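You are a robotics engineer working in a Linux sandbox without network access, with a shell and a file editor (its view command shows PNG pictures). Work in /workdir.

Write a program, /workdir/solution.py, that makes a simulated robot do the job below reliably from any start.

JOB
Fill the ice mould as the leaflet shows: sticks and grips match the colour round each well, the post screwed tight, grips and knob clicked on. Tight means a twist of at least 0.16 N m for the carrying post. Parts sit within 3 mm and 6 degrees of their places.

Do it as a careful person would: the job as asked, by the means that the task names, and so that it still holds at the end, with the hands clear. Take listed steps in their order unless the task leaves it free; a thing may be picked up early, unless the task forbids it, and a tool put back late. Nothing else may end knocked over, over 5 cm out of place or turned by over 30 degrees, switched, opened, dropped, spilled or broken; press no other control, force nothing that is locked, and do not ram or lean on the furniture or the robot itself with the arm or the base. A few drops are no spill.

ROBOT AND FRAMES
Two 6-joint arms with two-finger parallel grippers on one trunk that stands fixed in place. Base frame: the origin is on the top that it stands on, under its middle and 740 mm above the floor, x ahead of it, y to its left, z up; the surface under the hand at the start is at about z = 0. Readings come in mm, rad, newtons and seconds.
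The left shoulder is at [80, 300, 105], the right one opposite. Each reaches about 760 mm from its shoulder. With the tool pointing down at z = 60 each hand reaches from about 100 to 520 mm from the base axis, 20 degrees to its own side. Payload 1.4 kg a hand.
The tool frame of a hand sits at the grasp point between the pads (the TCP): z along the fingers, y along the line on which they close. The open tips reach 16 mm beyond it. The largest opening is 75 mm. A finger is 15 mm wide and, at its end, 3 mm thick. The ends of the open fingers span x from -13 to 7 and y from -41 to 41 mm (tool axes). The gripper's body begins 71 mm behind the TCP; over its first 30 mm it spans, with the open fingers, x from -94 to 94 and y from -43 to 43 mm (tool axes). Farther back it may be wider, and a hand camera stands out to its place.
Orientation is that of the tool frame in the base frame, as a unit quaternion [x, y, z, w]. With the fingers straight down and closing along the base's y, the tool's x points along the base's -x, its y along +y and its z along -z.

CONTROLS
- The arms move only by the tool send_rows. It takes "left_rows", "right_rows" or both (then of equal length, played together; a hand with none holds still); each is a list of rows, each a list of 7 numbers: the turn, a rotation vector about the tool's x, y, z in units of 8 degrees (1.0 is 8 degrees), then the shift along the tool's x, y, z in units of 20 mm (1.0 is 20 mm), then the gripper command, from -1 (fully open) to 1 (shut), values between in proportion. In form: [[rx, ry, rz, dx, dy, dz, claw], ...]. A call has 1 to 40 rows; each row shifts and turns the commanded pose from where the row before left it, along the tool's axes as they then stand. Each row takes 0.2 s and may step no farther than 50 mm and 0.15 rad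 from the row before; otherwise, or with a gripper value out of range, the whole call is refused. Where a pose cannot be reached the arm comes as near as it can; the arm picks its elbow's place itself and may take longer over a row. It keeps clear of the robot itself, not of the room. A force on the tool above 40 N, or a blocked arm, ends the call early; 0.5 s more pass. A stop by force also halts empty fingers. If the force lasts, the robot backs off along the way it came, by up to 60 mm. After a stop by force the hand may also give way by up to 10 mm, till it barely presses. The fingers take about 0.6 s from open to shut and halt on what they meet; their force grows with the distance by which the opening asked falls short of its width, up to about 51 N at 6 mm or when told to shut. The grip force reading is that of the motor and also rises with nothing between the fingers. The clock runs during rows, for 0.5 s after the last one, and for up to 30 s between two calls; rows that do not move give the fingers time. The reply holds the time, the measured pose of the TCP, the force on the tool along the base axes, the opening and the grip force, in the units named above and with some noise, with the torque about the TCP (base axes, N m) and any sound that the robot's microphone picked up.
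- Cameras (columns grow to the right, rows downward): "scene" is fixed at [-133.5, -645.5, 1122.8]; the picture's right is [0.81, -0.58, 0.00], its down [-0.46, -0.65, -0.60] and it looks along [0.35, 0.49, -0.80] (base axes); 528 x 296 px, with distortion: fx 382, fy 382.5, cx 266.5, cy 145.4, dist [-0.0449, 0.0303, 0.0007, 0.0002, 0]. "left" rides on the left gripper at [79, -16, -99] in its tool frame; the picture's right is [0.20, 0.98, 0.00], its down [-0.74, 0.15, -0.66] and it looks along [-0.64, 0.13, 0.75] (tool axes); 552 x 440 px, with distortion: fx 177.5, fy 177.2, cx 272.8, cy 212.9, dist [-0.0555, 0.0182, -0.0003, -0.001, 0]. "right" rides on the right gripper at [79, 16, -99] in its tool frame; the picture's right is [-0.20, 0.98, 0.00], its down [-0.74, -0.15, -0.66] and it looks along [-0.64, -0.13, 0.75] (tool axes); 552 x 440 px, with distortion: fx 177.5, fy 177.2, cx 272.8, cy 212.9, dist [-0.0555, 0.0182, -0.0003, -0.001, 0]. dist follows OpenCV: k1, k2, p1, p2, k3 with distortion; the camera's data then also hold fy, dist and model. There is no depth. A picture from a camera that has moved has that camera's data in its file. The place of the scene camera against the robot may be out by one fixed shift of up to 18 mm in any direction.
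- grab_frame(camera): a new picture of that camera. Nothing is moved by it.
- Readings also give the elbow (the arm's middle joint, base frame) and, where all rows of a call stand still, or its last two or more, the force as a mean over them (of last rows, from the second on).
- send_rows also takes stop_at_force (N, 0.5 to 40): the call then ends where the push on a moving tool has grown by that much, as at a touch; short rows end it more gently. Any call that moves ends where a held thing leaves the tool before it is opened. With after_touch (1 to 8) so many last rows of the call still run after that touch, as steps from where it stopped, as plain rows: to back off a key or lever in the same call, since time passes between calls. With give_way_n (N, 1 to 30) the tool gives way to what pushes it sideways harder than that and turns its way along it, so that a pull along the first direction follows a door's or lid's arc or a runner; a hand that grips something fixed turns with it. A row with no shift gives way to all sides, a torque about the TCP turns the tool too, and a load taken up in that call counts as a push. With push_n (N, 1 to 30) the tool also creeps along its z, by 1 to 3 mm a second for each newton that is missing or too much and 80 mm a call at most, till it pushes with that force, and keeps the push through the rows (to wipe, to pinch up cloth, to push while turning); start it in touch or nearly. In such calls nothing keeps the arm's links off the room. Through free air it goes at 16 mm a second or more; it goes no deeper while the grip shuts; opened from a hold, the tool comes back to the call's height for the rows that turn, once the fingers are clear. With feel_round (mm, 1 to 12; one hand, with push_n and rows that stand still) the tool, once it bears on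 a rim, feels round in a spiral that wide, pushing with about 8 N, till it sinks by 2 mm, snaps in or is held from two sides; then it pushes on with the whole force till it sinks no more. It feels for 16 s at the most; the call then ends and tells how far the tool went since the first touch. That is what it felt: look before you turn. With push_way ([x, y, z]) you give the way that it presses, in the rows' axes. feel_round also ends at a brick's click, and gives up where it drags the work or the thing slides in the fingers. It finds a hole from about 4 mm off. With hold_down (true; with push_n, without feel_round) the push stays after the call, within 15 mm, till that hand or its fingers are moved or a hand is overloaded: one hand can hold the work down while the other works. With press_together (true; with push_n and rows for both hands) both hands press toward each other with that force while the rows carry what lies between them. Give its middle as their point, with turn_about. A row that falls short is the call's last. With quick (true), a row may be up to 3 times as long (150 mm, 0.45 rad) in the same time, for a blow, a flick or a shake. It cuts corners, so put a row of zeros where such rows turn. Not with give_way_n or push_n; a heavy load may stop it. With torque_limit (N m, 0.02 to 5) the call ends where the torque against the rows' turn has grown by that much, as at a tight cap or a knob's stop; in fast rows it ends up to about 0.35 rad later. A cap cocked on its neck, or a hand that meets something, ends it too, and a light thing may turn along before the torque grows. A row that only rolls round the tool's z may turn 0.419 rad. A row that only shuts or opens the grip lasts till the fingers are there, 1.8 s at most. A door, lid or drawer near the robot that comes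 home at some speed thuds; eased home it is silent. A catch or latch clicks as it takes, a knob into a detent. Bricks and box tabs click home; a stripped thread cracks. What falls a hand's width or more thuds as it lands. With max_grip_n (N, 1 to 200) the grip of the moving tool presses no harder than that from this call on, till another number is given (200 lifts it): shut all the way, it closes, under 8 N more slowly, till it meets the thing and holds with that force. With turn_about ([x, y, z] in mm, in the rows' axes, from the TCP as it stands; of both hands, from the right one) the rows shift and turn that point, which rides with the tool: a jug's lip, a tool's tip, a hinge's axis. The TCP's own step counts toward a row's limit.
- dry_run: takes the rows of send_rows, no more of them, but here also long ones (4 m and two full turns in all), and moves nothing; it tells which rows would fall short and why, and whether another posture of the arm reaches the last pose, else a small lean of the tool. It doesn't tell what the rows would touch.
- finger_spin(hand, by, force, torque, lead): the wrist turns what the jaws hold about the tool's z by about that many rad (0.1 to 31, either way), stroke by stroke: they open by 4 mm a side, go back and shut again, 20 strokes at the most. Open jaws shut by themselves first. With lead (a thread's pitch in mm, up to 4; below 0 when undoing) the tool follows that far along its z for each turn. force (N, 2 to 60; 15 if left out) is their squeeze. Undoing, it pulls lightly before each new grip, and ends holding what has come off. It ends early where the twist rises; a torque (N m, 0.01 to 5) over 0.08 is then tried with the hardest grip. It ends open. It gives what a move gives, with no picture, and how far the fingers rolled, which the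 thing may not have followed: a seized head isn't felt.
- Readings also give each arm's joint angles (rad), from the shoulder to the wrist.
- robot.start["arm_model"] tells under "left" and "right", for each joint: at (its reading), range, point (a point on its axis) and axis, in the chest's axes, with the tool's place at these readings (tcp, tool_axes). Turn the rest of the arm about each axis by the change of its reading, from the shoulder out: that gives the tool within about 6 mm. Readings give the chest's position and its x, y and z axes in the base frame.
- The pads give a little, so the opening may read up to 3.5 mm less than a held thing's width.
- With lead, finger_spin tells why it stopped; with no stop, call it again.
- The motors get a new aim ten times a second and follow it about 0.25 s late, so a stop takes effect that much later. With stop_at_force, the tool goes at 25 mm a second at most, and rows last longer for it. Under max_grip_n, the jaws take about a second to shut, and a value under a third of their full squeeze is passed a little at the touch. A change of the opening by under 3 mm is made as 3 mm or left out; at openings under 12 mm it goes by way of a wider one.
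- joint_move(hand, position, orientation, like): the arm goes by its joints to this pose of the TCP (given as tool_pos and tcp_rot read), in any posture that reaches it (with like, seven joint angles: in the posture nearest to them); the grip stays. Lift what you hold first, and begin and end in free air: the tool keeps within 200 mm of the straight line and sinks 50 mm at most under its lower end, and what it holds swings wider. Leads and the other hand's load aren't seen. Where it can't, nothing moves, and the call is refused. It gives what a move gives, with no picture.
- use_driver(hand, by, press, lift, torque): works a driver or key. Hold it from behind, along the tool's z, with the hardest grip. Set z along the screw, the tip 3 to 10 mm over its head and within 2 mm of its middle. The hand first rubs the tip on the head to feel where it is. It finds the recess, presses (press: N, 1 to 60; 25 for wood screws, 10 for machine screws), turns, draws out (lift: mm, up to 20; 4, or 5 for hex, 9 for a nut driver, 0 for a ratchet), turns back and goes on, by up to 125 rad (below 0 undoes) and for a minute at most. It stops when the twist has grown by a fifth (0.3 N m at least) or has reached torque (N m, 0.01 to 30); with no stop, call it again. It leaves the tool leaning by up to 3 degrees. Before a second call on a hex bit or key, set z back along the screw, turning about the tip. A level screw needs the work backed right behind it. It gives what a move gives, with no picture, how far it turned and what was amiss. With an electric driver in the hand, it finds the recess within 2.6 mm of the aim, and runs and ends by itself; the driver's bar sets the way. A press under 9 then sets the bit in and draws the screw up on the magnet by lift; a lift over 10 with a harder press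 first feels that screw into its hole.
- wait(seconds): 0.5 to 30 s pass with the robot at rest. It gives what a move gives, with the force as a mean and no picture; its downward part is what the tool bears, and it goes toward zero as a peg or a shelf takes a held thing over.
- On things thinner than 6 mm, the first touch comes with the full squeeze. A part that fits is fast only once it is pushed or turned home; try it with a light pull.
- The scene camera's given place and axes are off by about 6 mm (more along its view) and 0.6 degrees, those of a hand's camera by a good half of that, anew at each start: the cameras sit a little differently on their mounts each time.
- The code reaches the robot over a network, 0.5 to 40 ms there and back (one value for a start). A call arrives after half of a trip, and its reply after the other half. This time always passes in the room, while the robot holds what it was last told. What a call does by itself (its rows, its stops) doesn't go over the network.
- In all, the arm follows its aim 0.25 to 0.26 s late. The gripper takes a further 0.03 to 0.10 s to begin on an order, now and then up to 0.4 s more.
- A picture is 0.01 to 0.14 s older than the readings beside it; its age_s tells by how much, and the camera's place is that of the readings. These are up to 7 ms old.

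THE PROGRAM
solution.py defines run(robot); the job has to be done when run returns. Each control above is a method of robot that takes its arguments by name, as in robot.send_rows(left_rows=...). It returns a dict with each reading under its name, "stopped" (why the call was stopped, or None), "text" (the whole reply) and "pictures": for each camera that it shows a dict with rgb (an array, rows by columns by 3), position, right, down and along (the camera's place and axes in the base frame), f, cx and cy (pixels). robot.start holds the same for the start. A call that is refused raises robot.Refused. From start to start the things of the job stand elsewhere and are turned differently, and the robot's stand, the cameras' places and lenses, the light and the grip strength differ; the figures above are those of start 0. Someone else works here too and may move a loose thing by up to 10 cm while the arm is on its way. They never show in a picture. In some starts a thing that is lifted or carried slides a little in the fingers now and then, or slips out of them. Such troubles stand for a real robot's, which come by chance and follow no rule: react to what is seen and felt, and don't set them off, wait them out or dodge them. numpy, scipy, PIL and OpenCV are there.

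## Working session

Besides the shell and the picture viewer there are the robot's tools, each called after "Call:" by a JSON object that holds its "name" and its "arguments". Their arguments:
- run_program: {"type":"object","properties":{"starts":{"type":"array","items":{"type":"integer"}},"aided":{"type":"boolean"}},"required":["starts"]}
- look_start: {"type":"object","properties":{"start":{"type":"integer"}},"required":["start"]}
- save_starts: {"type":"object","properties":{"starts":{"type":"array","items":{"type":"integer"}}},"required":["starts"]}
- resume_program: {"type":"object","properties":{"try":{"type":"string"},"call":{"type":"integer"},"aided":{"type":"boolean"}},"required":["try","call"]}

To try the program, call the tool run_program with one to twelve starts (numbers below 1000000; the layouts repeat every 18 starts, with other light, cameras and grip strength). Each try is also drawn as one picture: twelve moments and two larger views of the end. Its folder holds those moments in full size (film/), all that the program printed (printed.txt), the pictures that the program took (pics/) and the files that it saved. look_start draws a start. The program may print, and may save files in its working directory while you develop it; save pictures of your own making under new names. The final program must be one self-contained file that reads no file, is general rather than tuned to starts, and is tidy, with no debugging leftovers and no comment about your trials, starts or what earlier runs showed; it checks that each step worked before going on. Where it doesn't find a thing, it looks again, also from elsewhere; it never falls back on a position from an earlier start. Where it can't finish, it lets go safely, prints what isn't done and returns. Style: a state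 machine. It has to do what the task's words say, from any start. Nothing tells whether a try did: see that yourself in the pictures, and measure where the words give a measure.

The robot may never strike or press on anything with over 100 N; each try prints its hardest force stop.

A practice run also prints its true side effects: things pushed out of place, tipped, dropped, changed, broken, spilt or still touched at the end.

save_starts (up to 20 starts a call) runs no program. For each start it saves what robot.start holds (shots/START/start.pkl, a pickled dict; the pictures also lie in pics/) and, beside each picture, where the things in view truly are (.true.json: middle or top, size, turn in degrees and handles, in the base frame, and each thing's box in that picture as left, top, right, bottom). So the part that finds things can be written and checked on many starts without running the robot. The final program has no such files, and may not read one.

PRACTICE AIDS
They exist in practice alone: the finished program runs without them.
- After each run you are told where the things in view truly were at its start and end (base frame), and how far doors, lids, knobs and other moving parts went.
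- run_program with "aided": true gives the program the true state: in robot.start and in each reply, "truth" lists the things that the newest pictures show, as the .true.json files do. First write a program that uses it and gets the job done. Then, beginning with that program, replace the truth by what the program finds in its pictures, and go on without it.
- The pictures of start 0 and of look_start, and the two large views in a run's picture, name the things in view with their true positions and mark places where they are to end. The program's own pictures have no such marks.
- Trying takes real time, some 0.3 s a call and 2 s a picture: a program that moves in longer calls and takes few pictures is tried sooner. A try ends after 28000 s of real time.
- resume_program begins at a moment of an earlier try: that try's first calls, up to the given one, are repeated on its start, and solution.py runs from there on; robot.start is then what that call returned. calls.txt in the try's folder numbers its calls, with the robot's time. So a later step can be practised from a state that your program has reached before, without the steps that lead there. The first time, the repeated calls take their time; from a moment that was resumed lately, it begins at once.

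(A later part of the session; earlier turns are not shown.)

View /workdir/view/a.png

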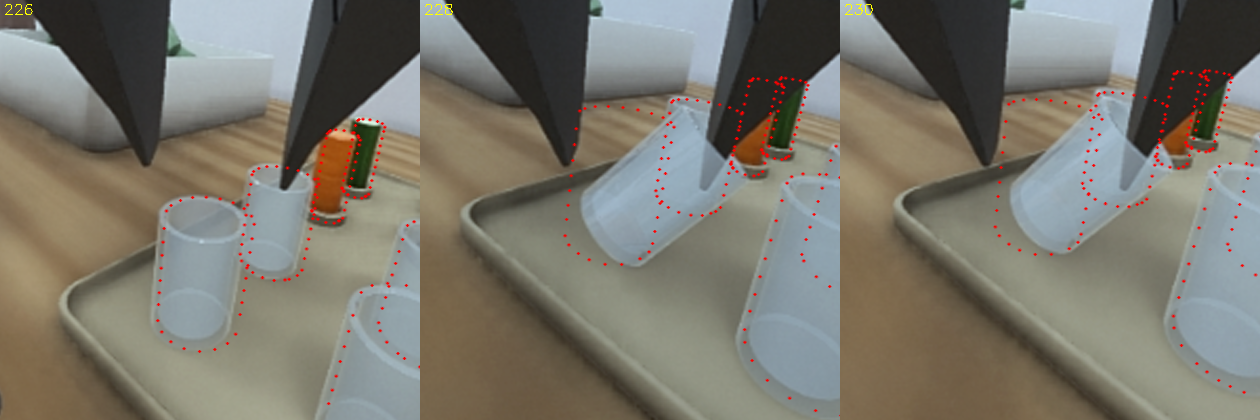

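```bash
cd /workdir; wc -l src/*.py; cat mk.sh; cat ed.py
```

```text
  147 src/a_geom.py
  171 src/b_vision.py
  273 src/c_parts.py
   70 src/d_hand.py
  251 src/e_arm.py
  186 src/f_plan.py
  175 src/g_table.py
  438 src/t_task.py
  118 src/z_dev.py
 1829 total
#!/bin/bash
# mk.sh final | dev ['python appended, e.g. _CFG["stop"]=...']
cd /workdir
cat src/[a-s]_*.py > lib.py
case "$1" in
 final) cat lib.py src/t_task.py > solution.py;;
 dev) cat lib.py src/t_task.py src/z_dev.py > solution.py; echo "$2" >> solution.py;;
 *) cat lib.py "$@" src/z_dev.py > solution.py;;
esac
cat lib.py src/t_task.py src/z_dev.py > whole.py
python3 -m py_compile solution.py
def sub(f,a,b,n=1):
    import glob
    f=glob.glob('/workdir/src/%s_*.py'%f)[0]
    s=open(f).read();assert s.count(a)>=1,(f,a);open(f,'w').write(s.replace(a,b,n))
def between(f,a,b,new):
    import glob
    f=glob.glob('/workdir/src/%s_*.py'%f)[0]
    s=open(f).read();i=s.index(a);j=s.index(b,i+1) if b else len(s);open(f,'w').write(s[:i]+new+s[j:])
```

```bash
cd /workdir; cat src/t_task.py
```

```text
# ---------------------------------------------------------------- the job

SIGHTINGS = 8             # pictures of the block that calibrate an arm
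CLUTCH_GRIP = 12          # N: slips on the post before its thread can come to harm
TIGHT_TWIST = 0.25        # N m beyond the joints' friction; 0.16 are asked for
CLICK_FORCES = (20, 27, 33, 39)
NUDGES = [np.zeros(3), np.zeros(3), *(1.5 * level(np.arange(4) * np.pi / 2))]
MOST_TROUBLES = 25


class State(Enum):
    START = auto()
    CHOOSE = auto()
    CALIBRATE = auto()
    LINK = auto()
    LOCATE = auto()
    SURVEY = auto()
    PICK = auto()
    CARRY = auto()
    ALIGN = auto()
    LOWER = auto()
    CLICK = auto()
    RELEASE = auto()
    CHECK = auto()
    SET_DOWN = auto()
    SCREW = auto()
    RECOVER = auto()
    FINISH = auto()


class Job:
    """The state machine: each state is a method that gives the next state."""

    def __init__(self, robot):
        self.robot, self.table, self.random = robot, Table(), np.random.default_rng(0)
        self.arms = {side: Arm(robot, side) for side in SIDE}
        self.arm, self.blocks, self.linked, self.tight = self.arms["left"], {}, False, False
        self.move, self.heading, self.frame, self.attempts, self.regrip = NO_MOVE, 0.0, None, 0, False
        self.block_lost, self.lost_at, self.searches = False, None, 0
        self.troubles, self.unclicked = 0, []

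    def run(self, state=State.START):
        while state:
            try:
                state = getattr(self, state.name.lower())()
            except (Trouble, self.robot.Refused) as trouble:
                print("%s: %s" % (state.name, trouble))
                self.troubles += 1
                state = State.RECOVER if self.troubles < MOST_TROUBLES else State.FINISH

    # ---- helpers

    def travel(self, goal):
        """Moves the working arm round all obstacles to a pose or to joint positions."""
        arm = self.arm
        arm.resync()
        goal = arm.line(goal, goal)[-1] if isinstance(goal, Pose) else goal
        arm.follow(arm.paced(route(arm, goal, self.table.obstacles(arm))))

    def use(self, side):
        """Parks the working arm if the other one is to work."""
        if side != self.arm.side:
            self.travel(PARKED[self.arm.side])
            self.arm = self.arms[side]
        return self.arm

    def look_round(self, foci, spread, earlier):
        self.travel(viewpoint(self.arm, foci, spread, earlier, self.table.obstacles(self.arm), self.random))
        return self.arm.look()

    def sight_load(self, view, settle=False):
        arm = self.arm
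        if not arm.holds():
            raise Trouble("the %s has left the fingers" % arm.load)
        arm.load = fit_load(view, arm.pose(), arm.load, self.table.solids(), settle)

    def sight(self):
        """Finds the held part and the block in a new picture."""
        arm, table = self.arm, self.table
        view, solids = arm.look(), table.solids()
        if arm.load:
            self.sight_load(view)
            solids.append(arm.load.moved(arm.pose()))
        self.frame = fit_rings(view, table.block, solids, 3.0, 0.008)
        if self.frame is None:
            self.block_lost = True
            raise Trouble("the block isn't where it was")
        table.block = Block.at(self.frame)
        return view

    def aim(self, height):
        """The tool pose that holds the load at this height over its site."""
        foot = self.frame(in_block(self.move.site, height) + NUDGES[self.attempts % len(NUDGES)])
        return upright(self.arm.load, foot, self.heading)

    def load_offset(self):
        """Where the load's foot is against its site, at the height of the block's top."""
        return self.frame.inverse()(self.arm.pose()(self.arm.load.foot)) - in_block(self.move.site, 0)

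    def try_again(self, why):
        """Lifts the load for another attempt; after several it is put down and taken anew."""
        load, self.attempts = self.arm.load, self.attempts + 1
        self.arm.rise(HANDLING[load.kind].entry + 14 - self.load_offset()[2])
        if self.attempts % len(NUDGES) == 0:
            self.regrip = load.kind != "post"
            raise Trouble("the %s %s" % (load, why))
        return State.ALIGN

    def swing(self, load, foot, heading, free=True):
        """Turns the hand about the upright through a point, to a heading."""
        headings = np.linspace(self.heading, heading, int(abs(heading - self.heading) / 0.13) + 2)[1:]
        path = [self.arm.joints(upright(load, foot, heading)) for heading in headings]
        if min(map(joint_room, path)) < 0:
            raise Trouble("the %s arm can't turn so far" % self.arm.side)
        self.arm.follow(path, free)
        self.heading = heading

    # ---- states

    def start(self):
        for side, arm in self.arms.items():
            arm.move(Pose(arm.pose().p + 40 * UP, attitude(0.0, 0.25)), Pose([340, 310 * SIDE[side], 200], attitude(0.0, 0.43)),
                     *([PARKED[side]] if arm is not self.arm else []), free=False)
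        return State.CHOOSE

    def choose(self):
        table = self.table
        if self.block_lost:
            return State.LOCATE
        if self.arm.load:
            return State.SET_DOWN if self.regrip else State.CARRY
        for side in SIDE:
            if side not in self.blocks:
                self.use(side)
                return State.CALIBRATE
            if len(self.blocks) == 2 and not self.linked:
                return State.LINK
            if any(TRAY_SIDE[kind] == side for kind, _ in table.missing()) and (self.linked or self.searches < 2):
                return State.SURVEY
        if POST in table.filled and not self.tight:
            return State.SCREW
        if not table.next_sites():
            return State.FINISH
        self.move, self.attempts, self.regrip = next_move(table, self.arms, (0.38, 0.24, 0.52)[self.troubles % 3]), 0, False
        self.use(self.move.side)
        return State.PICK

    def calibrate(self):
        """Looks at the block from many poses, which shows how the arm and its camera truly stand."""
        arm, table, s = self.arm, self.table, SIDE[self.arm.side]
        self.travel(Pose([290, 150 * s - 50, 190], attitude(-0.8 * s, 0.35)))
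        views, sightings, tour = [arm.first_view], [], []
        for _ in range(3 * SIGHTINGS):
            view = arm.look()
            views.append(view)
            frame = fit_rings(view, table.block, [], 10, 0.04, (10, 7, 4, 2.5, 2)) if sightings else None
            if frame is None:
                frame, sightings, tour = table.find_block(view), [], []
            if frame is None:
                self.travel(viewpoint(arm, [[330, -30, 0]], 150, views[1:], table.obstacles(arm), self.random))
                continue
            table.votes += ring_colours(view, frame, [])
            sightings.append((view, frame.inverse() @ view.pose))
            fingers = fit_fingers(views, arm.given_mount)
            table.block, misfit = arm.calibrate(sightings, fingers)
            while misfit > 1.5 and len(sightings) > 2:   # the block has been moved since the first of them
                del sightings[0]
                table.block, misfit = arm.calibrate(sightings, fingers)
            if len(sightings) == SIGHTINGS:
                self.blocks[arm.side] = table.block
                return State.CHOOSE
            tour = tour or calibration_poses(arm, table.block, [view.q for view, _ in sightings], SIGHTINGS - len(sightings),
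                                             table.obstacles(arm), self.random)
            self.travel(tour.pop(0))
        raise Trouble("the block can't be found")

    def link(self):
        """Shifts the right arm's frame onto the left one's, so that both see the block in one place."""
        left, right = self.blocks["left"], self.blocks["right"]
        if norm(left.centre - right.centre) > 30:
            self.use("left")
            self.locate()
            left = self.table.block
        self.arms["right"].base = left.frame() @ right.frame().inverse() @ self.arms["right"].base
        self.table.block, self.linked = left, True
        return State.CHOOSE

    def locate(self):
        """Finds the block after it has been moved."""
        table, views = self.table, []
        for count in range(5):
            views.append(self.look_round([table.block.centre], 70 + 20 * count, views))
            frame = table.find_block(views[-1])
            if frame is not None:
                table.block, self.block_lost = Block.at(frame), False
                return State.CHOOSE
        raise Trouble("the block can't be found")

    def survey(self):
        """Looks for the missing parts: where one was lost, else on their tray's side and then on the other side."""
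        table, views = self.table, []
        side = min(TRAY_SIDE[kind] for kind, _ in table.missing())
        kinds = [kind for kind in TRAY_SIDE if TRAY_SIDE[kind] == side]
        if self.lost_at is not None:
            side, foci, spread = self.arm.side, [self.lost_at], 80
        else:
            side = OTHER[side] if self.linked and self.searches % 3 == 2 else side
            foci, spread = [table.block.centre + [-10, 260 * SIDE[side], 0]], 120
        self.lost_at, self.searches = None, self.searches + 1
        self.use(side)
        for count in range(5):
            views.append(self.look_round(foci, spread, views))
            table.review(views[-1], table.loose)
            if count:
                table.search(views, kinds)
                if not any(kind in kinds for kind, _ in table.missing()):
                    self.searches = 0
                    return State.CHOOSE
                found = [part.foot for part in table.loose if part.kind in kinds]
                foci, spread = (found, 60) if found and count < 3 and spread != 80 else (foci, 1.3 * spread)
        raise Trouble("not found: " + ", ".join(str(Part(kind, colour, UP)) for kind, colour in table.missing() if kind in kinds))

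    def pick(self):
        arm, table, part, grasp = self.arm, self.table, self.move.part, self.move.grasp
        arm.opening = HANDLING[part.kind].opening
        self.travel(grasp.shifted(HOVER * UP))
        view = arm.look()
        fit = table.seek(view, part)
        gone = table.review(view, [other for other in table.loose if 0 < norm(other.foot - part.foot) < 150])
        if fit.agreed < 0.45:
            table.loose.remove(part)
            gone.append(part)
        if gone:
            self.lost_at = gone[-1].foot
            raise Trouble("the %s isn't where it was" % gone[-1])
        if norm(fit.part.foot - part.foot) > 9:
            part.foot = fit.part.foot
            raise Trouble("the %s stands a little aside" % part)
        for _ in range(3):
            grasp, part.foot = grasp.shifted(fit.part.foot - part.foot), fit.part.foot
            arm.move(grasp.shifted(18 * UP), grasp)
            fit = table.refit(arm.look(), part, 2.0, (5, 3, 2))
            if norm((arm.pose()(PAD) - grasp(PAD) - (fit.part.foot - part.foot)) * [0.8, 0.8, 1]) < 3.2:
                break
        table.take(part)
        arm.jaws(0)
        arm.load = fit.part.moved(arm.pose().inverse())
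        arm.load.foot[1] -= (arm.load.foot + HANDLING[part.kind].grasp * arm.load.axis)[1]   # the jaws centre it
        if not arm.holds():
            raise Trouble("the fingers missed the %s" % part)
        arm.rise(HOVER)
        self.sight_load(arm.look(), settle=True)
        return State.CARRY

    def carry(self):
        arm, table, site = self.arm, self.table, self.move.site
        _, self.heading = placing_stance(table, arm, arm.load, site, self.move.spot)
        if site is None or self.heading is None:
            return State.SET_DOWN
        self.travel(upright(arm.load, table.block.frame()(in_block(site, HANDLING[site.kind].entry + 20)), self.heading))
        return State.ALIGN

    def align(self):
        """Brings the load's foot just over its site, by eye."""
        arm = self.arm
        for count in range(6):
            before = arm.load
            self.sight()
            if norm(arm.load.foot - before.foot) > 4:   # it has slid, so the hand may need another heading
                return State.CARRY
            goal = self.aim(HANDLING[arm.load.kind].entry + 6)
            if count and norm((arm.pose()(arm.load.foot) - goal(arm.load.foot))[:2]) < 1.1 + 0.2 * count:
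                return State.LOWER
            arm.arrive(goal, arm.load.foot)
        raise Trouble("the %s can't be brought over its place" % arm.load)

    def lower(self):
        arm, kind = self.arm, self.arm.load.kind
        handling, arm.sounds = HANDLING[kind], ""
        if kind == "stick":   # a long way down: first only a little, lest it be pressed hard on the rim
            arm.move(self.aim(handling.inside - 8), speed=10, finish=6, free=False)
            if self.load_offset()[2] > handling.inside:
                return self.try_again("doesn't go in")
        arm.move(self.aim(handling.release), speed=10, finish=5, free=False, push=8.0 * (kind in CLICKING))
        if kind == "post":   # a turn lets it slide down the stud
            foot = self.frame(in_block(POST, -2))
            turned = max(self.heading + np.array([-0.9, 0.9, -0.5, 0.5]), key=lambda heading: min(
                0.1, joint_room(arm.joints(upright(arm.load, foot + 45 * UP, heading))),
                joint_room(arm.joints(upright(arm.load, foot, heading)))))
            self.swing(arm.load, foot, turned, free=False)
        if kind not in ("tube", "stick"):
            self.sight()
        offset = self.load_offset()
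        if offset[2] > handling.inside or norm(offset[:2]) > 8:
            return self.try_again("doesn't go on")
        return State.CLICK if kind in CLICKING else State.RELEASE

    def click(self):
        """Pushes the load home, harder and harder till it is heard to snap."""
        arm, q, pushed = self.arm, self.arm.at(), 8
        for force in CLICK_FORCES:
            arm.press(q, np.linspace(pushed, force, int((force - pushed) / 6) + 2)[1:])
            pushed, clicked = force, "snap" in arm.sounds or "click" in arm.sounds
            if clicked or norm(arm.force) > 31:
                break
        arm.press(q, [pushed / 2, 0])
        if not clicked and self.attempts < 4:
            return self.try_again("doesn't click")
        if not clicked:
            self.unclicked.append(self.move.site)
        return State.RELEASE

    def release(self):
        arm, opening = self.arm, HANDLING[self.move.site.kind].opening
        arm.load = None
        self.table.filled.append(self.move.site)
        arm.jaws(opening)
        if arm.gap < opening - 5:   # the fingers are caught in what is underneath and would take it along
            arm.jaws(0)
            arm.rise(12)
            arm.jaws(opening)
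        arm.rise(HOVER + 5)
        return State.CHECK

    def check(self):
        """Makes sure that the part has stayed in its place."""
        table, site = self.table, self.move.site
        view, part = self.sight(), table.seated(site)
        part = part.moved(self.frame)
        others = [other for other in table.solids() if norm((other.foot - part.foot)[:2]) > 5]
        fit = Fit(view, part, standing(1.5, 3.0), others, HIDDEN.get(site.kind, -1))
        if fit.shown > 0.3 and fit.agreed < 0.2:
            table.filled.remove(site)
            self.lost_at = fit.part.foot
            raise Trouble("the %s isn't in its place" % part)
        return State.CHOOSE

    def set_down(self):
        """Stands the load on a free spot of a tray, to be taken again."""
        arm, table, load = self.arm, self.table, self.arm.load
        spots = [self.move.spot] if self.move.site is None else table.free_spots() or [self.move.part.foot]
        (_, heading), spot = max(((placing_stance(table, arm, load, None, spot), spot) for spot in spots),
                                 key=lambda choice: choice[0][0])
        if heading is None:
            raise Trouble("there is no place to put the %s down" % load)
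        pose = upright(load, spot, heading)
        self.travel(pose.shifted(30 * UP))
        self.sight_load(arm.look())
        pose = upright(arm.load, spot, heading)
        arm.move(pose.shifted(14 * UP), pose.shifted(-4 * UP), speed=12, free=False)
        table.loose.append(Part(load.kind, load.colour, [*arm.pose()(arm.load.foot)[:2], spot[2]]))
        arm.load = None
        arm.jaws(HANDLING[load.kind].opening)
        arm.rise(HOVER + 5)
        return State.CHOOSE

    def screw(self):
        """Runs the post down stroke by stroke with a grip that slips when it is home, then tightens it."""
        table, opening = self.table, HANDLING["post"].opening
        post = Part("post", None, table.block.centre + 2 * UP)
        sweeps = {side: widest_sweep(arm, post, table.obstacles(arm, site=POST)) for side, arm in self.arms.items()}
        side = max(sweeps, key=lambda side: sweeps[side][0] * (1.15 if side == self.arm.side else 1))
        sweep, load, headings = sweeps[side]
        if not sweep:
            raise Trouble("no arm can turn the post")
        arm, middle = self.use(side), np.mean(headings)
        arm.opening, self.heading = opening, middle
        self.travel(upright(load, post.foot + (HOVER + 5) * UP, middle))
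        self.sight()
        foot = self.frame(2 * UP)
        arm.move(upright(load, foot + 30 * UP, middle), upright(load, foot, middle))
        self.swing(load, foot, middle - 0.2)
        friction, turned = arm.torque[2], 0.0
        while not self.tight:
            if turned > 50:
                raise Trouble("the post doesn't get tight")
            arm.resync()
            self.swing(load, foot, headings[0])
            arm.jaws(0, CLUTCH_GRIP)
            if abs(arm.gap - post.gripped_width()) > 6:
                raise Trouble("the fingers missed the post")
            self.swing(load, foot - 4 * UP, headings[-1], free=False)
            turned, home = turned + sweep, arm.torque[2] - friction > 0.1
            arm.jaws(opening)
            if home or turned > 32:
                self.tight = self.tighten(load, foot, middle)
        self.swing(load, foot, middle)
        arm.rise(HOVER + 5)
        return State.CHOOSE

    def tighten(self, load, foot, middle):
        """Turns the post on in small steps with the full grip; tells whether the twist has come up."""
        arm = self.arm
        self.swing(load, foot, middle + 0.35)
        self.swing(load, foot, middle + 0.2)
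        friction, twist = arm.torque[2], 0.0
        arm.jaws(0)
        while twist < TIGHT_TWIST and self.heading > middle - 0.25:
            self.swing(load, foot - 5 * UP, self.heading - 0.03, free=False)
            twist = arm.torque[2] - friction
        arm.jaws(HANDLING["post"].opening)
        return twist >= TIGHT_TWIST

    def recover(self):
        """Gets the hand free and up after any trouble."""
        arm = self.arm
        if arm.load and not arm.holds():
            self.lost_at, arm.load = arm.pose().p, None
        if not arm.load and arm.opening == 0 and arm.gap > 5:
            arm.jaws(min(arm.gap + 16, FULL_GAP))
        if arm.astray:
            arm.command = forward(arm.side, arm.q)
        arm.rise(45)
        if not arm.load and arm.opening == 0:
            arm.jaws(40)
        return State.CHOOSE

    def finish(self):
        """Lets go of everything, takes the hands away, and tells what isn't done."""
        for step in (self.let_go, lambda: self.travel(PARKED[self.arm.side])):
            try:
                step()
            except (Trouble, self.robot.Refused) as trouble:
                print("FINISH: %s" % trouble)
        undone = ["the %s isn't on" % self.table.seated(site) for site in SITES if site not in self.table.filled]
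        undone += ["the %s wasn't heard to click" % self.table.seated(site) for site in self.unclicked]
        undone += [] if self.tight else ["the post isn't tight"]
        print("Not done: " + "; ".join(undone) if undone else "The mould is filled.")

    def let_go(self):
        if self.arm.astray or self.arm.opening == 0:
            self.recover()
        if self.arm.load:
            self.set_down()


def run(robot):
    Job(robot).run()
```

```bash
cd /workdir; cat src/a_geom.py src/b_vision.py
```

```text
"""Fills the ice mould in the leaflet's order: post, tubes, sticks, grips, knob."""
import re
from collections import Counter, namedtuple
from enum import Enum, auto
from functools import lru_cache

import cv2
import numpy as np
from scipy.optimize import least_squares
from scipy.sparse.csgraph import dijkstra
from scipy.spatial.transform import Rotation

# ---------------------------------------------------------------- geometry (mm, rad)

UP = np.array([0.0, 0.0, 1.0])
FINGERS_DOWN = np.diag([-1.0, 1.0, -1.0])
SIDE = {"left": 1, "right": -1}
OTHER = {"left": "right", "right": "left"}

UPPER_ARM, FOREARM, FOREARM_RISE, WRIST_DROP = 264.0, np.hypot(245, 60), np.arctan2(60, 245), 74.0
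WRIST_TO_TCP = np.array([44.0, 0.0, 166.3])
JOINT_MIN = np.array([-2.583, -1.536, 0.33, -1.536, 0.035, -2.059])
JOINT_MAX = np.array([3.019, 2.059, 3.054, 1.536, 3.107, 2.059])


def rot_x(a):
    c, s = np.cos(a), np.sin(a)
    return np.array([[1, 0, 0], [0, c, -s], [0, s, c]])


def rot_y(a):
    c, s = np.cos(a), np.sin(a)
    return np.array([[c, 0, s], [0, 1, 0], [-s, 0, c]])


def rot_z(a):
    c, s = np.cos(a), np.sin(a)
    return np.array([[c, -s, 0], [s, c, 0], [0, 0, 1]])


def rot(vector):
    return cv2.Rodrigues(np.asarray(vector, float))[0]


def rotvec(matrix):
    return Rotation.from_matrix(matrix).as_rotvec()


def norm(v):
    return np.linalg.norm(v, axis=-1)


def unit(v):
    return v / (norm(v)[..., None] + 1e-12)


def wrap(angle, period=2 * np.pi):
    return (angle + period / 2) % period - period / 2


def level(angle):
    """Horizontal unit vector(s) with this heading."""
    return np.stack([np.cos(angle), np.sin(angle), np.zeros_like(angle)], -1)


def attitude(heading, lean):
    """Tool orientation: jaws level, fingers leaning from straight down toward the heading."""
    return rot_z(heading) @ rot_y(-lean) @ FINGERS_DOWN


class Pose:
    def __init__(self, p, R):
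        self.p, self.R = np.array(p, float), R

    def __matmul__(self, other):
        return Pose(self.p + self.R @ other.p, self.R @ other.R)

    def __call__(self, points):
        return np.asarray(points, float) @ self.R.T + self.p

    def inverse(self):
        return Pose(-self.R.T @ self.p, self.R.T)

    def shifted(self, by):
        return Pose(self.p + by, self.R)

    def turned(self, vector, about):
        R = rot(vector)
        return Pose(about + R @ (self.p - about), R @ self.R)

    def toward(self, other, share):
        return Pose(self.p + share * (other.p - self.p), rot(share * rotvec(other.R @ self.R.T)) @ self.R)


def chain(side, q):
    """The tool's pose, and a point on and the direction of each joint's axis."""
    s = SIDE[side]
    base = np.array([60.0, 300.0 * s, 105.0])
    R0 = rot_z(-s * q[0])
    shoulder = base + 20 * R0[:, 0]
    R = R0 @ rot_y(q[1])
    elbow = shoulder + UPPER_ARM * R[:, 2]
    R = R @ rot_y(q[2] - np.pi / 2)
    pitch = elbow + R @ [245.0, 0.0, 60.0]
    R3 = R @ rot_y(q[3] - np.pi / 2)
    wrist = pitch - WRIST_DROP * R3[:, 2]
    R4 = R3 @ rot_x(s * (q[4] - np.pi / 2))
    R = R4 @ rot_z(s * q[5]) @ FINGERS_DOWN
    points = np.array([base, shoulder, elbow, pitch, wrist, wrist])
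    axes = np.array([-s * UP, R0[:, 1], R0[:, 1], R0[:, 1], s * R3[:, 0], s * R4[:, 2]])
    return Pose(wrist + R @ WRIST_TO_TCP, R), points, axes


def forward(side, q):
    return chain(side, q)[0]


def jacobian(side, q, point):
    _, points, axes = chain(side, q)
    return np.vstack([np.cross(axes, point - points).T, axes.T])


def inverse(side, pose):
    """Joint angles (elbow up) for a tool pose, or None beyond the arm's length."""
    s = SIDE[side]
    wrist = pose.p - pose.R @ WRIST_TO_TCP - [60.0, 300.0 * s, 105.0]
    swing = np.arctan2(wrist[1], wrist[0])
    M = rot_z(-swing) @ pose.R @ FINGERS_DOWN
    pitch = np.arctan2(M[0, 2], M[2, 2])
    x = np.hypot(wrist[0], wrist[1]) - 20 + WRIST_DROP * np.sin(pitch)
    z = wrist[2] + WRIST_DROP * np.cos(pitch)
    span = np.hypot(x, z)
    if not 30 < span < UPPER_ARM + FOREARM:
        return None
    upper = np.arctan2(z, x) + np.arccos((UPPER_ARM ** 2 + span ** 2 - FOREARM ** 2) / (2 * UPPER_ARM * span))
    fore = FOREARM_RISE - np.arctan2(z - UPPER_ARM * np.sin(upper), x - UPPER_ARM * np.cos(upper))
    return np.array([-s * swing, np.pi / 2 - upper, fore + upper, pitch - fore + np.pi / 2,
                     np.pi / 2 - s * np.arcsin(M[1, 2]), s * np.arctan2(M[1, 0], M[1, 1])])


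def joint_room(q):
    return -1.0 if q is None else min((q - JOINT_MIN).min(), (JOINT_MAX - q).min())


class Trouble(Exception):
    """A step can't go on as planned."""


# ---------------------------------------------------------------- pictures

BLOCK_RADIUS, BLOCK_TOP, WELL_CIRCLE, RING_RADIUS, TRAY_TOP = 100.0, 30.0, 63.7, 25.1, 4.0


class View:
    """A picture, its lens, and the best known pose of its camera."""

    def __init__(self, picture):
        rgb = picture["rgb"].astype(np.float32)
        cast = rgb[385:435, 235:285].mean((0, 1)) * [0.975, 1.0, 1.01]   # the gripper's grey body
        self.rgb = (rgb * cast.mean() / cast).astype(np.float32)
        self.focal = np.array([picture["f"], picture.get("fy", picture["f"])])
        self.centre = np.array([picture["cx"], picture["cy"]])
        self.dist = np.array(picture.get("dist", np.zeros(5)), float)
        u, _, v = np.linalg.svd(np.array([picture["right"], picture["down"], picture["along"]], float).T)
        self.pose = Pose(picture["position"], u @ v)
        self.free = np.ones(self.rgb.shape[:2], np.float32)
        self.free[:4] = self.free[-4:] = self.free[:, :4] = self.free[:, -4:] = 0

    def pixels(self, points, pose=None):
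        pose = pose or self.pose
        local = (np.asarray(points, float) - pose.p) @ pose.R
        depth = np.maximum(local[..., 2], 1e-3)
        x, y = np.clip(local[..., 0] / depth, -9, 9), np.clip(local[..., 1] / depth, -9, 9)
        k1, k2, p1, p2, k3 = self.dist
        r2 = np.minimum(x * x + y * y, 5.0)
        gain = 1 + r2 * (k1 + r2 * (k2 + r2 * k3))
        return np.stack([x * gain + 2 * p1 * x * y + p2 * (r2 + 2 * x * x),
                         y * gain + p1 * (r2 + 2 * y * y) + 2 * p2 * x * y], -1) * self.focal + self.centre

    def sample(self, image, pixels):
        flat = pixels.reshape(-1, 2).astype(np.float32)
        count = len(flat)
        flat = np.vstack([flat, np.zeros((1024 - count % 1024, 2), np.float32)]).reshape(-1, 1024, 2)
        values = cv2.remap(image, flat, None, cv2.INTER_LINEAR, borderMode=cv2.BORDER_REPLICATE)
        return values.reshape(-1, *image.shape[2:])[:count].reshape(pixels.shape[:-1] + image.shape[2:])

    def sees(self, pixels):
        return self.sample(self.free, pixels) > 0.99

    def shows(self, points, pixels, solids, margin):
        """Which points are neither behind the hand nor behind one of the solids."""
        shown = self.sees(pixels)
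        for solid in solids:
            shown &= ~solid.blocks(self.pose.p, points, margin)
        return shown

    def across(self, points, tangents, outward, pose=None):
        """Pixels of points on a curve, and the curve's outward normals in the picture."""
        at = self.pixels(points, pose)
        along = self.pixels(points + 0.1 * tangents, pose) - at
        normals = unit(np.stack([along[..., 1], -along[..., 0]], -1))
        sign = ((self.pixels(points + 0.1 * outward, pose) - at) * normals).sum(-1)
        return at, normals * np.where(sign < 0, -1.0, 1.0)[..., None]

    def profiles(self, image, at, normals, reach):
        """Offsets along the normals, and the image's step (inside less outside) at each of them."""
        offsets = np.arange(-reach - 1, reach + 1.01, 0.25)
        values = self.sample(image, at[:, None] + offsets[:, None] * normals[:, None])
        return offsets[4:-4], values[:, :-8] - values[:, 8:]

    def saturation(self):
        return 1 - (self.rgb.min(2) + 12) / (self.rgb.max(2) + 12)


def peaks(offsets, strength, preference=1.0):
    """Place (finer than a pixel) and height of the best peak in each row."""
    best = (strength * preference).argmax(1)
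    rows = np.arange(len(best))
    for _ in range(4):
        near = np.clip(best[:, None] + [0, -1, 1], 0, len(offsets) - 1)
        best = near[rows, strength[rows[:, None], near].argmax(1)]
    height = strength[rows, best]
    window = np.pad(strength, ((0, 0), (5, 5)))[rows[:, None], best[:, None] + np.arange(11)]
    weight = np.maximum(window - 0.6 * height[:, None], 0)
    place = offsets[best] + 0.25 * (weight @ np.arange(-5, 6)) / (weight.sum(1) + 1e-9)
    return place, np.where((best > 0) & (best < len(offsets) - 1), height, 0.0)


def robust_step(slopes, errors, weights, prior_root, prior_errors, scale):
    """One outlier-proof least-squares step with a Gaussian prior; also gives the information matrix."""
    step = np.zeros(slopes.shape[1])
    for _ in range(6):
        w = weights / (1 + ((errors - slopes @ step) / scale) ** 2) ** 2
        information = slopes.T @ (slopes * w[:, None]) + prior_root.T @ prior_root
        step = np.linalg.solve(information, slopes.T @ (w * errors) + prior_root.T @ prior_root @ prior_errors)
    return step, information


class Block:
    def __init__(self, x, y, turn):
        self.centre, self.turn = np.array([x, y, BLOCK_TOP]), turn

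    @staticmethod
    def at(frame):
        return Block(*frame.p[:2], np.arctan2(frame.R[1, 0], frame.R[0, 0]))

    def well(self, k):
        return self.centre + WELL_CIRCLE * level(self.turn + np.asarray(k) * np.pi / 3)

    def frame(self):
        return Pose(self.centre, rot_z(self.turn))


def search_block(view, pose):
    """How well six coloured rings stand out at their best place in the picture, and that place."""
    cell, origin = 2.0, np.array([60.0, -380.0])
    x, y = np.meshgrid(origin[0] + cell * np.arange(260), origin[1] + cell * np.arange(360), indexing="ij")
    at = view.pixels(np.stack([x, y, np.full_like(x, BLOCK_TOP)], -1), pose)
    seen = view.sees(at)
    coloured = np.clip((view.sample(view.saturation(), at) - 0.22) / 0.13, 0, 1)
    radius = cell * np.hypot(*np.mgrid[-18:19, -18:19])

    def share(image, inner, outer):
        kernel = ((radius > inner) & (radius < outer)).astype(np.float32)
        return cv2.filter2D(image.astype(np.float32), -1, kernel / kernel.sum())

    ring = share(coloured * seen, 18.5, 25) - share(np.where(seen, coloured, 1), 27, 34)
    ring = cv2.blur(cv2.dilate(np.maximum(ring, 0), np.ones((3, 3))), (3, 3))
    padded, best = np.pad(ring, 40), (-1.0, None)
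    for turn in np.radians(np.arange(0, 60, 2.0)):
        shifts = np.round(Block(0, 0, turn).well(np.arange(6))[:, :2] / cell).astype(int) + 40
        score = sum(padded[i:i + 260, j:j + 360] for i, j in shifts) / 6
        if score.max() > best[0]:
            best = (score.max(), Block(*(origin + cell * np.array(np.unravel_index(score.argmax(), score.shape))), turn))
    return best


def fit_rings(view, block, solids=(), shift=6.0, tilt=0.02, reaches=(7, 4, 2.5, 2)):
    """The block's frame as the picture shows it, from the rings' outer edges; None if they don't fit."""
    outward = np.tile(level(np.arange(60) * np.pi / 30), (6, 1))
    points = np.repeat(block.well(np.arange(6)), 60, 0) + RING_RADIUS * outward
    tangents = np.cross(UP, outward)
    chroma = view.rgb.max(2) - view.rgb.min(2)
    prior = np.diag([1 / shift, 1 / shift, 1 / shift, 1 / tilt, 1 / tilt, 1 / max(tilt, shift / 150), 1 / 0.15])
    total, pose = np.zeros(7), view.pose
    for reach in reaches:
        at, normals = view.across(points, tangents, outward, pose)
        open_ = view.shows(points, at, solids, 2.0)
        if open_.sum() < 30:
            return None
        at, normals, used = at[open_], normals[open_], points[open_]
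        errors, height = peaks(*view.profiles(chroma, at, normals, reach))
        errors -= total[6]
        found = height > 10
        moves = [pose.shifted(0.01 * e) for e in np.eye(3)] + [pose.turned(1e-4 * e, block.centre) for e in np.eye(3)]
        slopes = np.stack([((view.pixels(used, moved) - at) * normals).sum(1) / size
                           for moved, size in zip(moves, [0.01] * 3 + [1e-4] * 3)] + [np.ones(len(at))], 1)
        step, _ = robust_step(slopes, errors, found / 0.3 ** 2, prior, -total, max(reach / 2.5, 0.7))
        total += step
        pose = view.pose.turned(total[3:6], block.centre).shifted(total[:3])
    agree = found & (abs(errors - slopes @ step) < 0.6)
    if agree.sum() < 30 or agree.mean() < 0.55:
        return None
    return view.pose @ pose.inverse() @ block.frame()


def find_block(view, solids, turn):
    """The block's frame, wherever it is in the picture and though the camera's tilt is badly known; or None.

    Of the six like frames it is that nearest to the given turn; the solids stand in it."""
    across, given = np.cross(UP, unit(view.pose.R[:, 2] * [1, 1, 0])), view.pose
    poses = [given.turned(tilt * across, given.p).shifted(-160 * tilt * UP) for tilt in (0, 0.05, -0.05, 0.1, -0.1)]
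    (_, block), view.pose = max(((search_block(view, pose), pose) for pose in poses), key=lambda found: found[0][0])
    block.turn = turn + wrap(block.turn - turn, np.pi / 3)
    frame = fit_rings(view, block, [part.moved(block.frame()) for part in solids], 15, 0.06, (10, 7, 4, 2.5, 2, 2))
    frame, view.pose = frame and given @ view.pose.inverse() @ frame, given
    return frame
```

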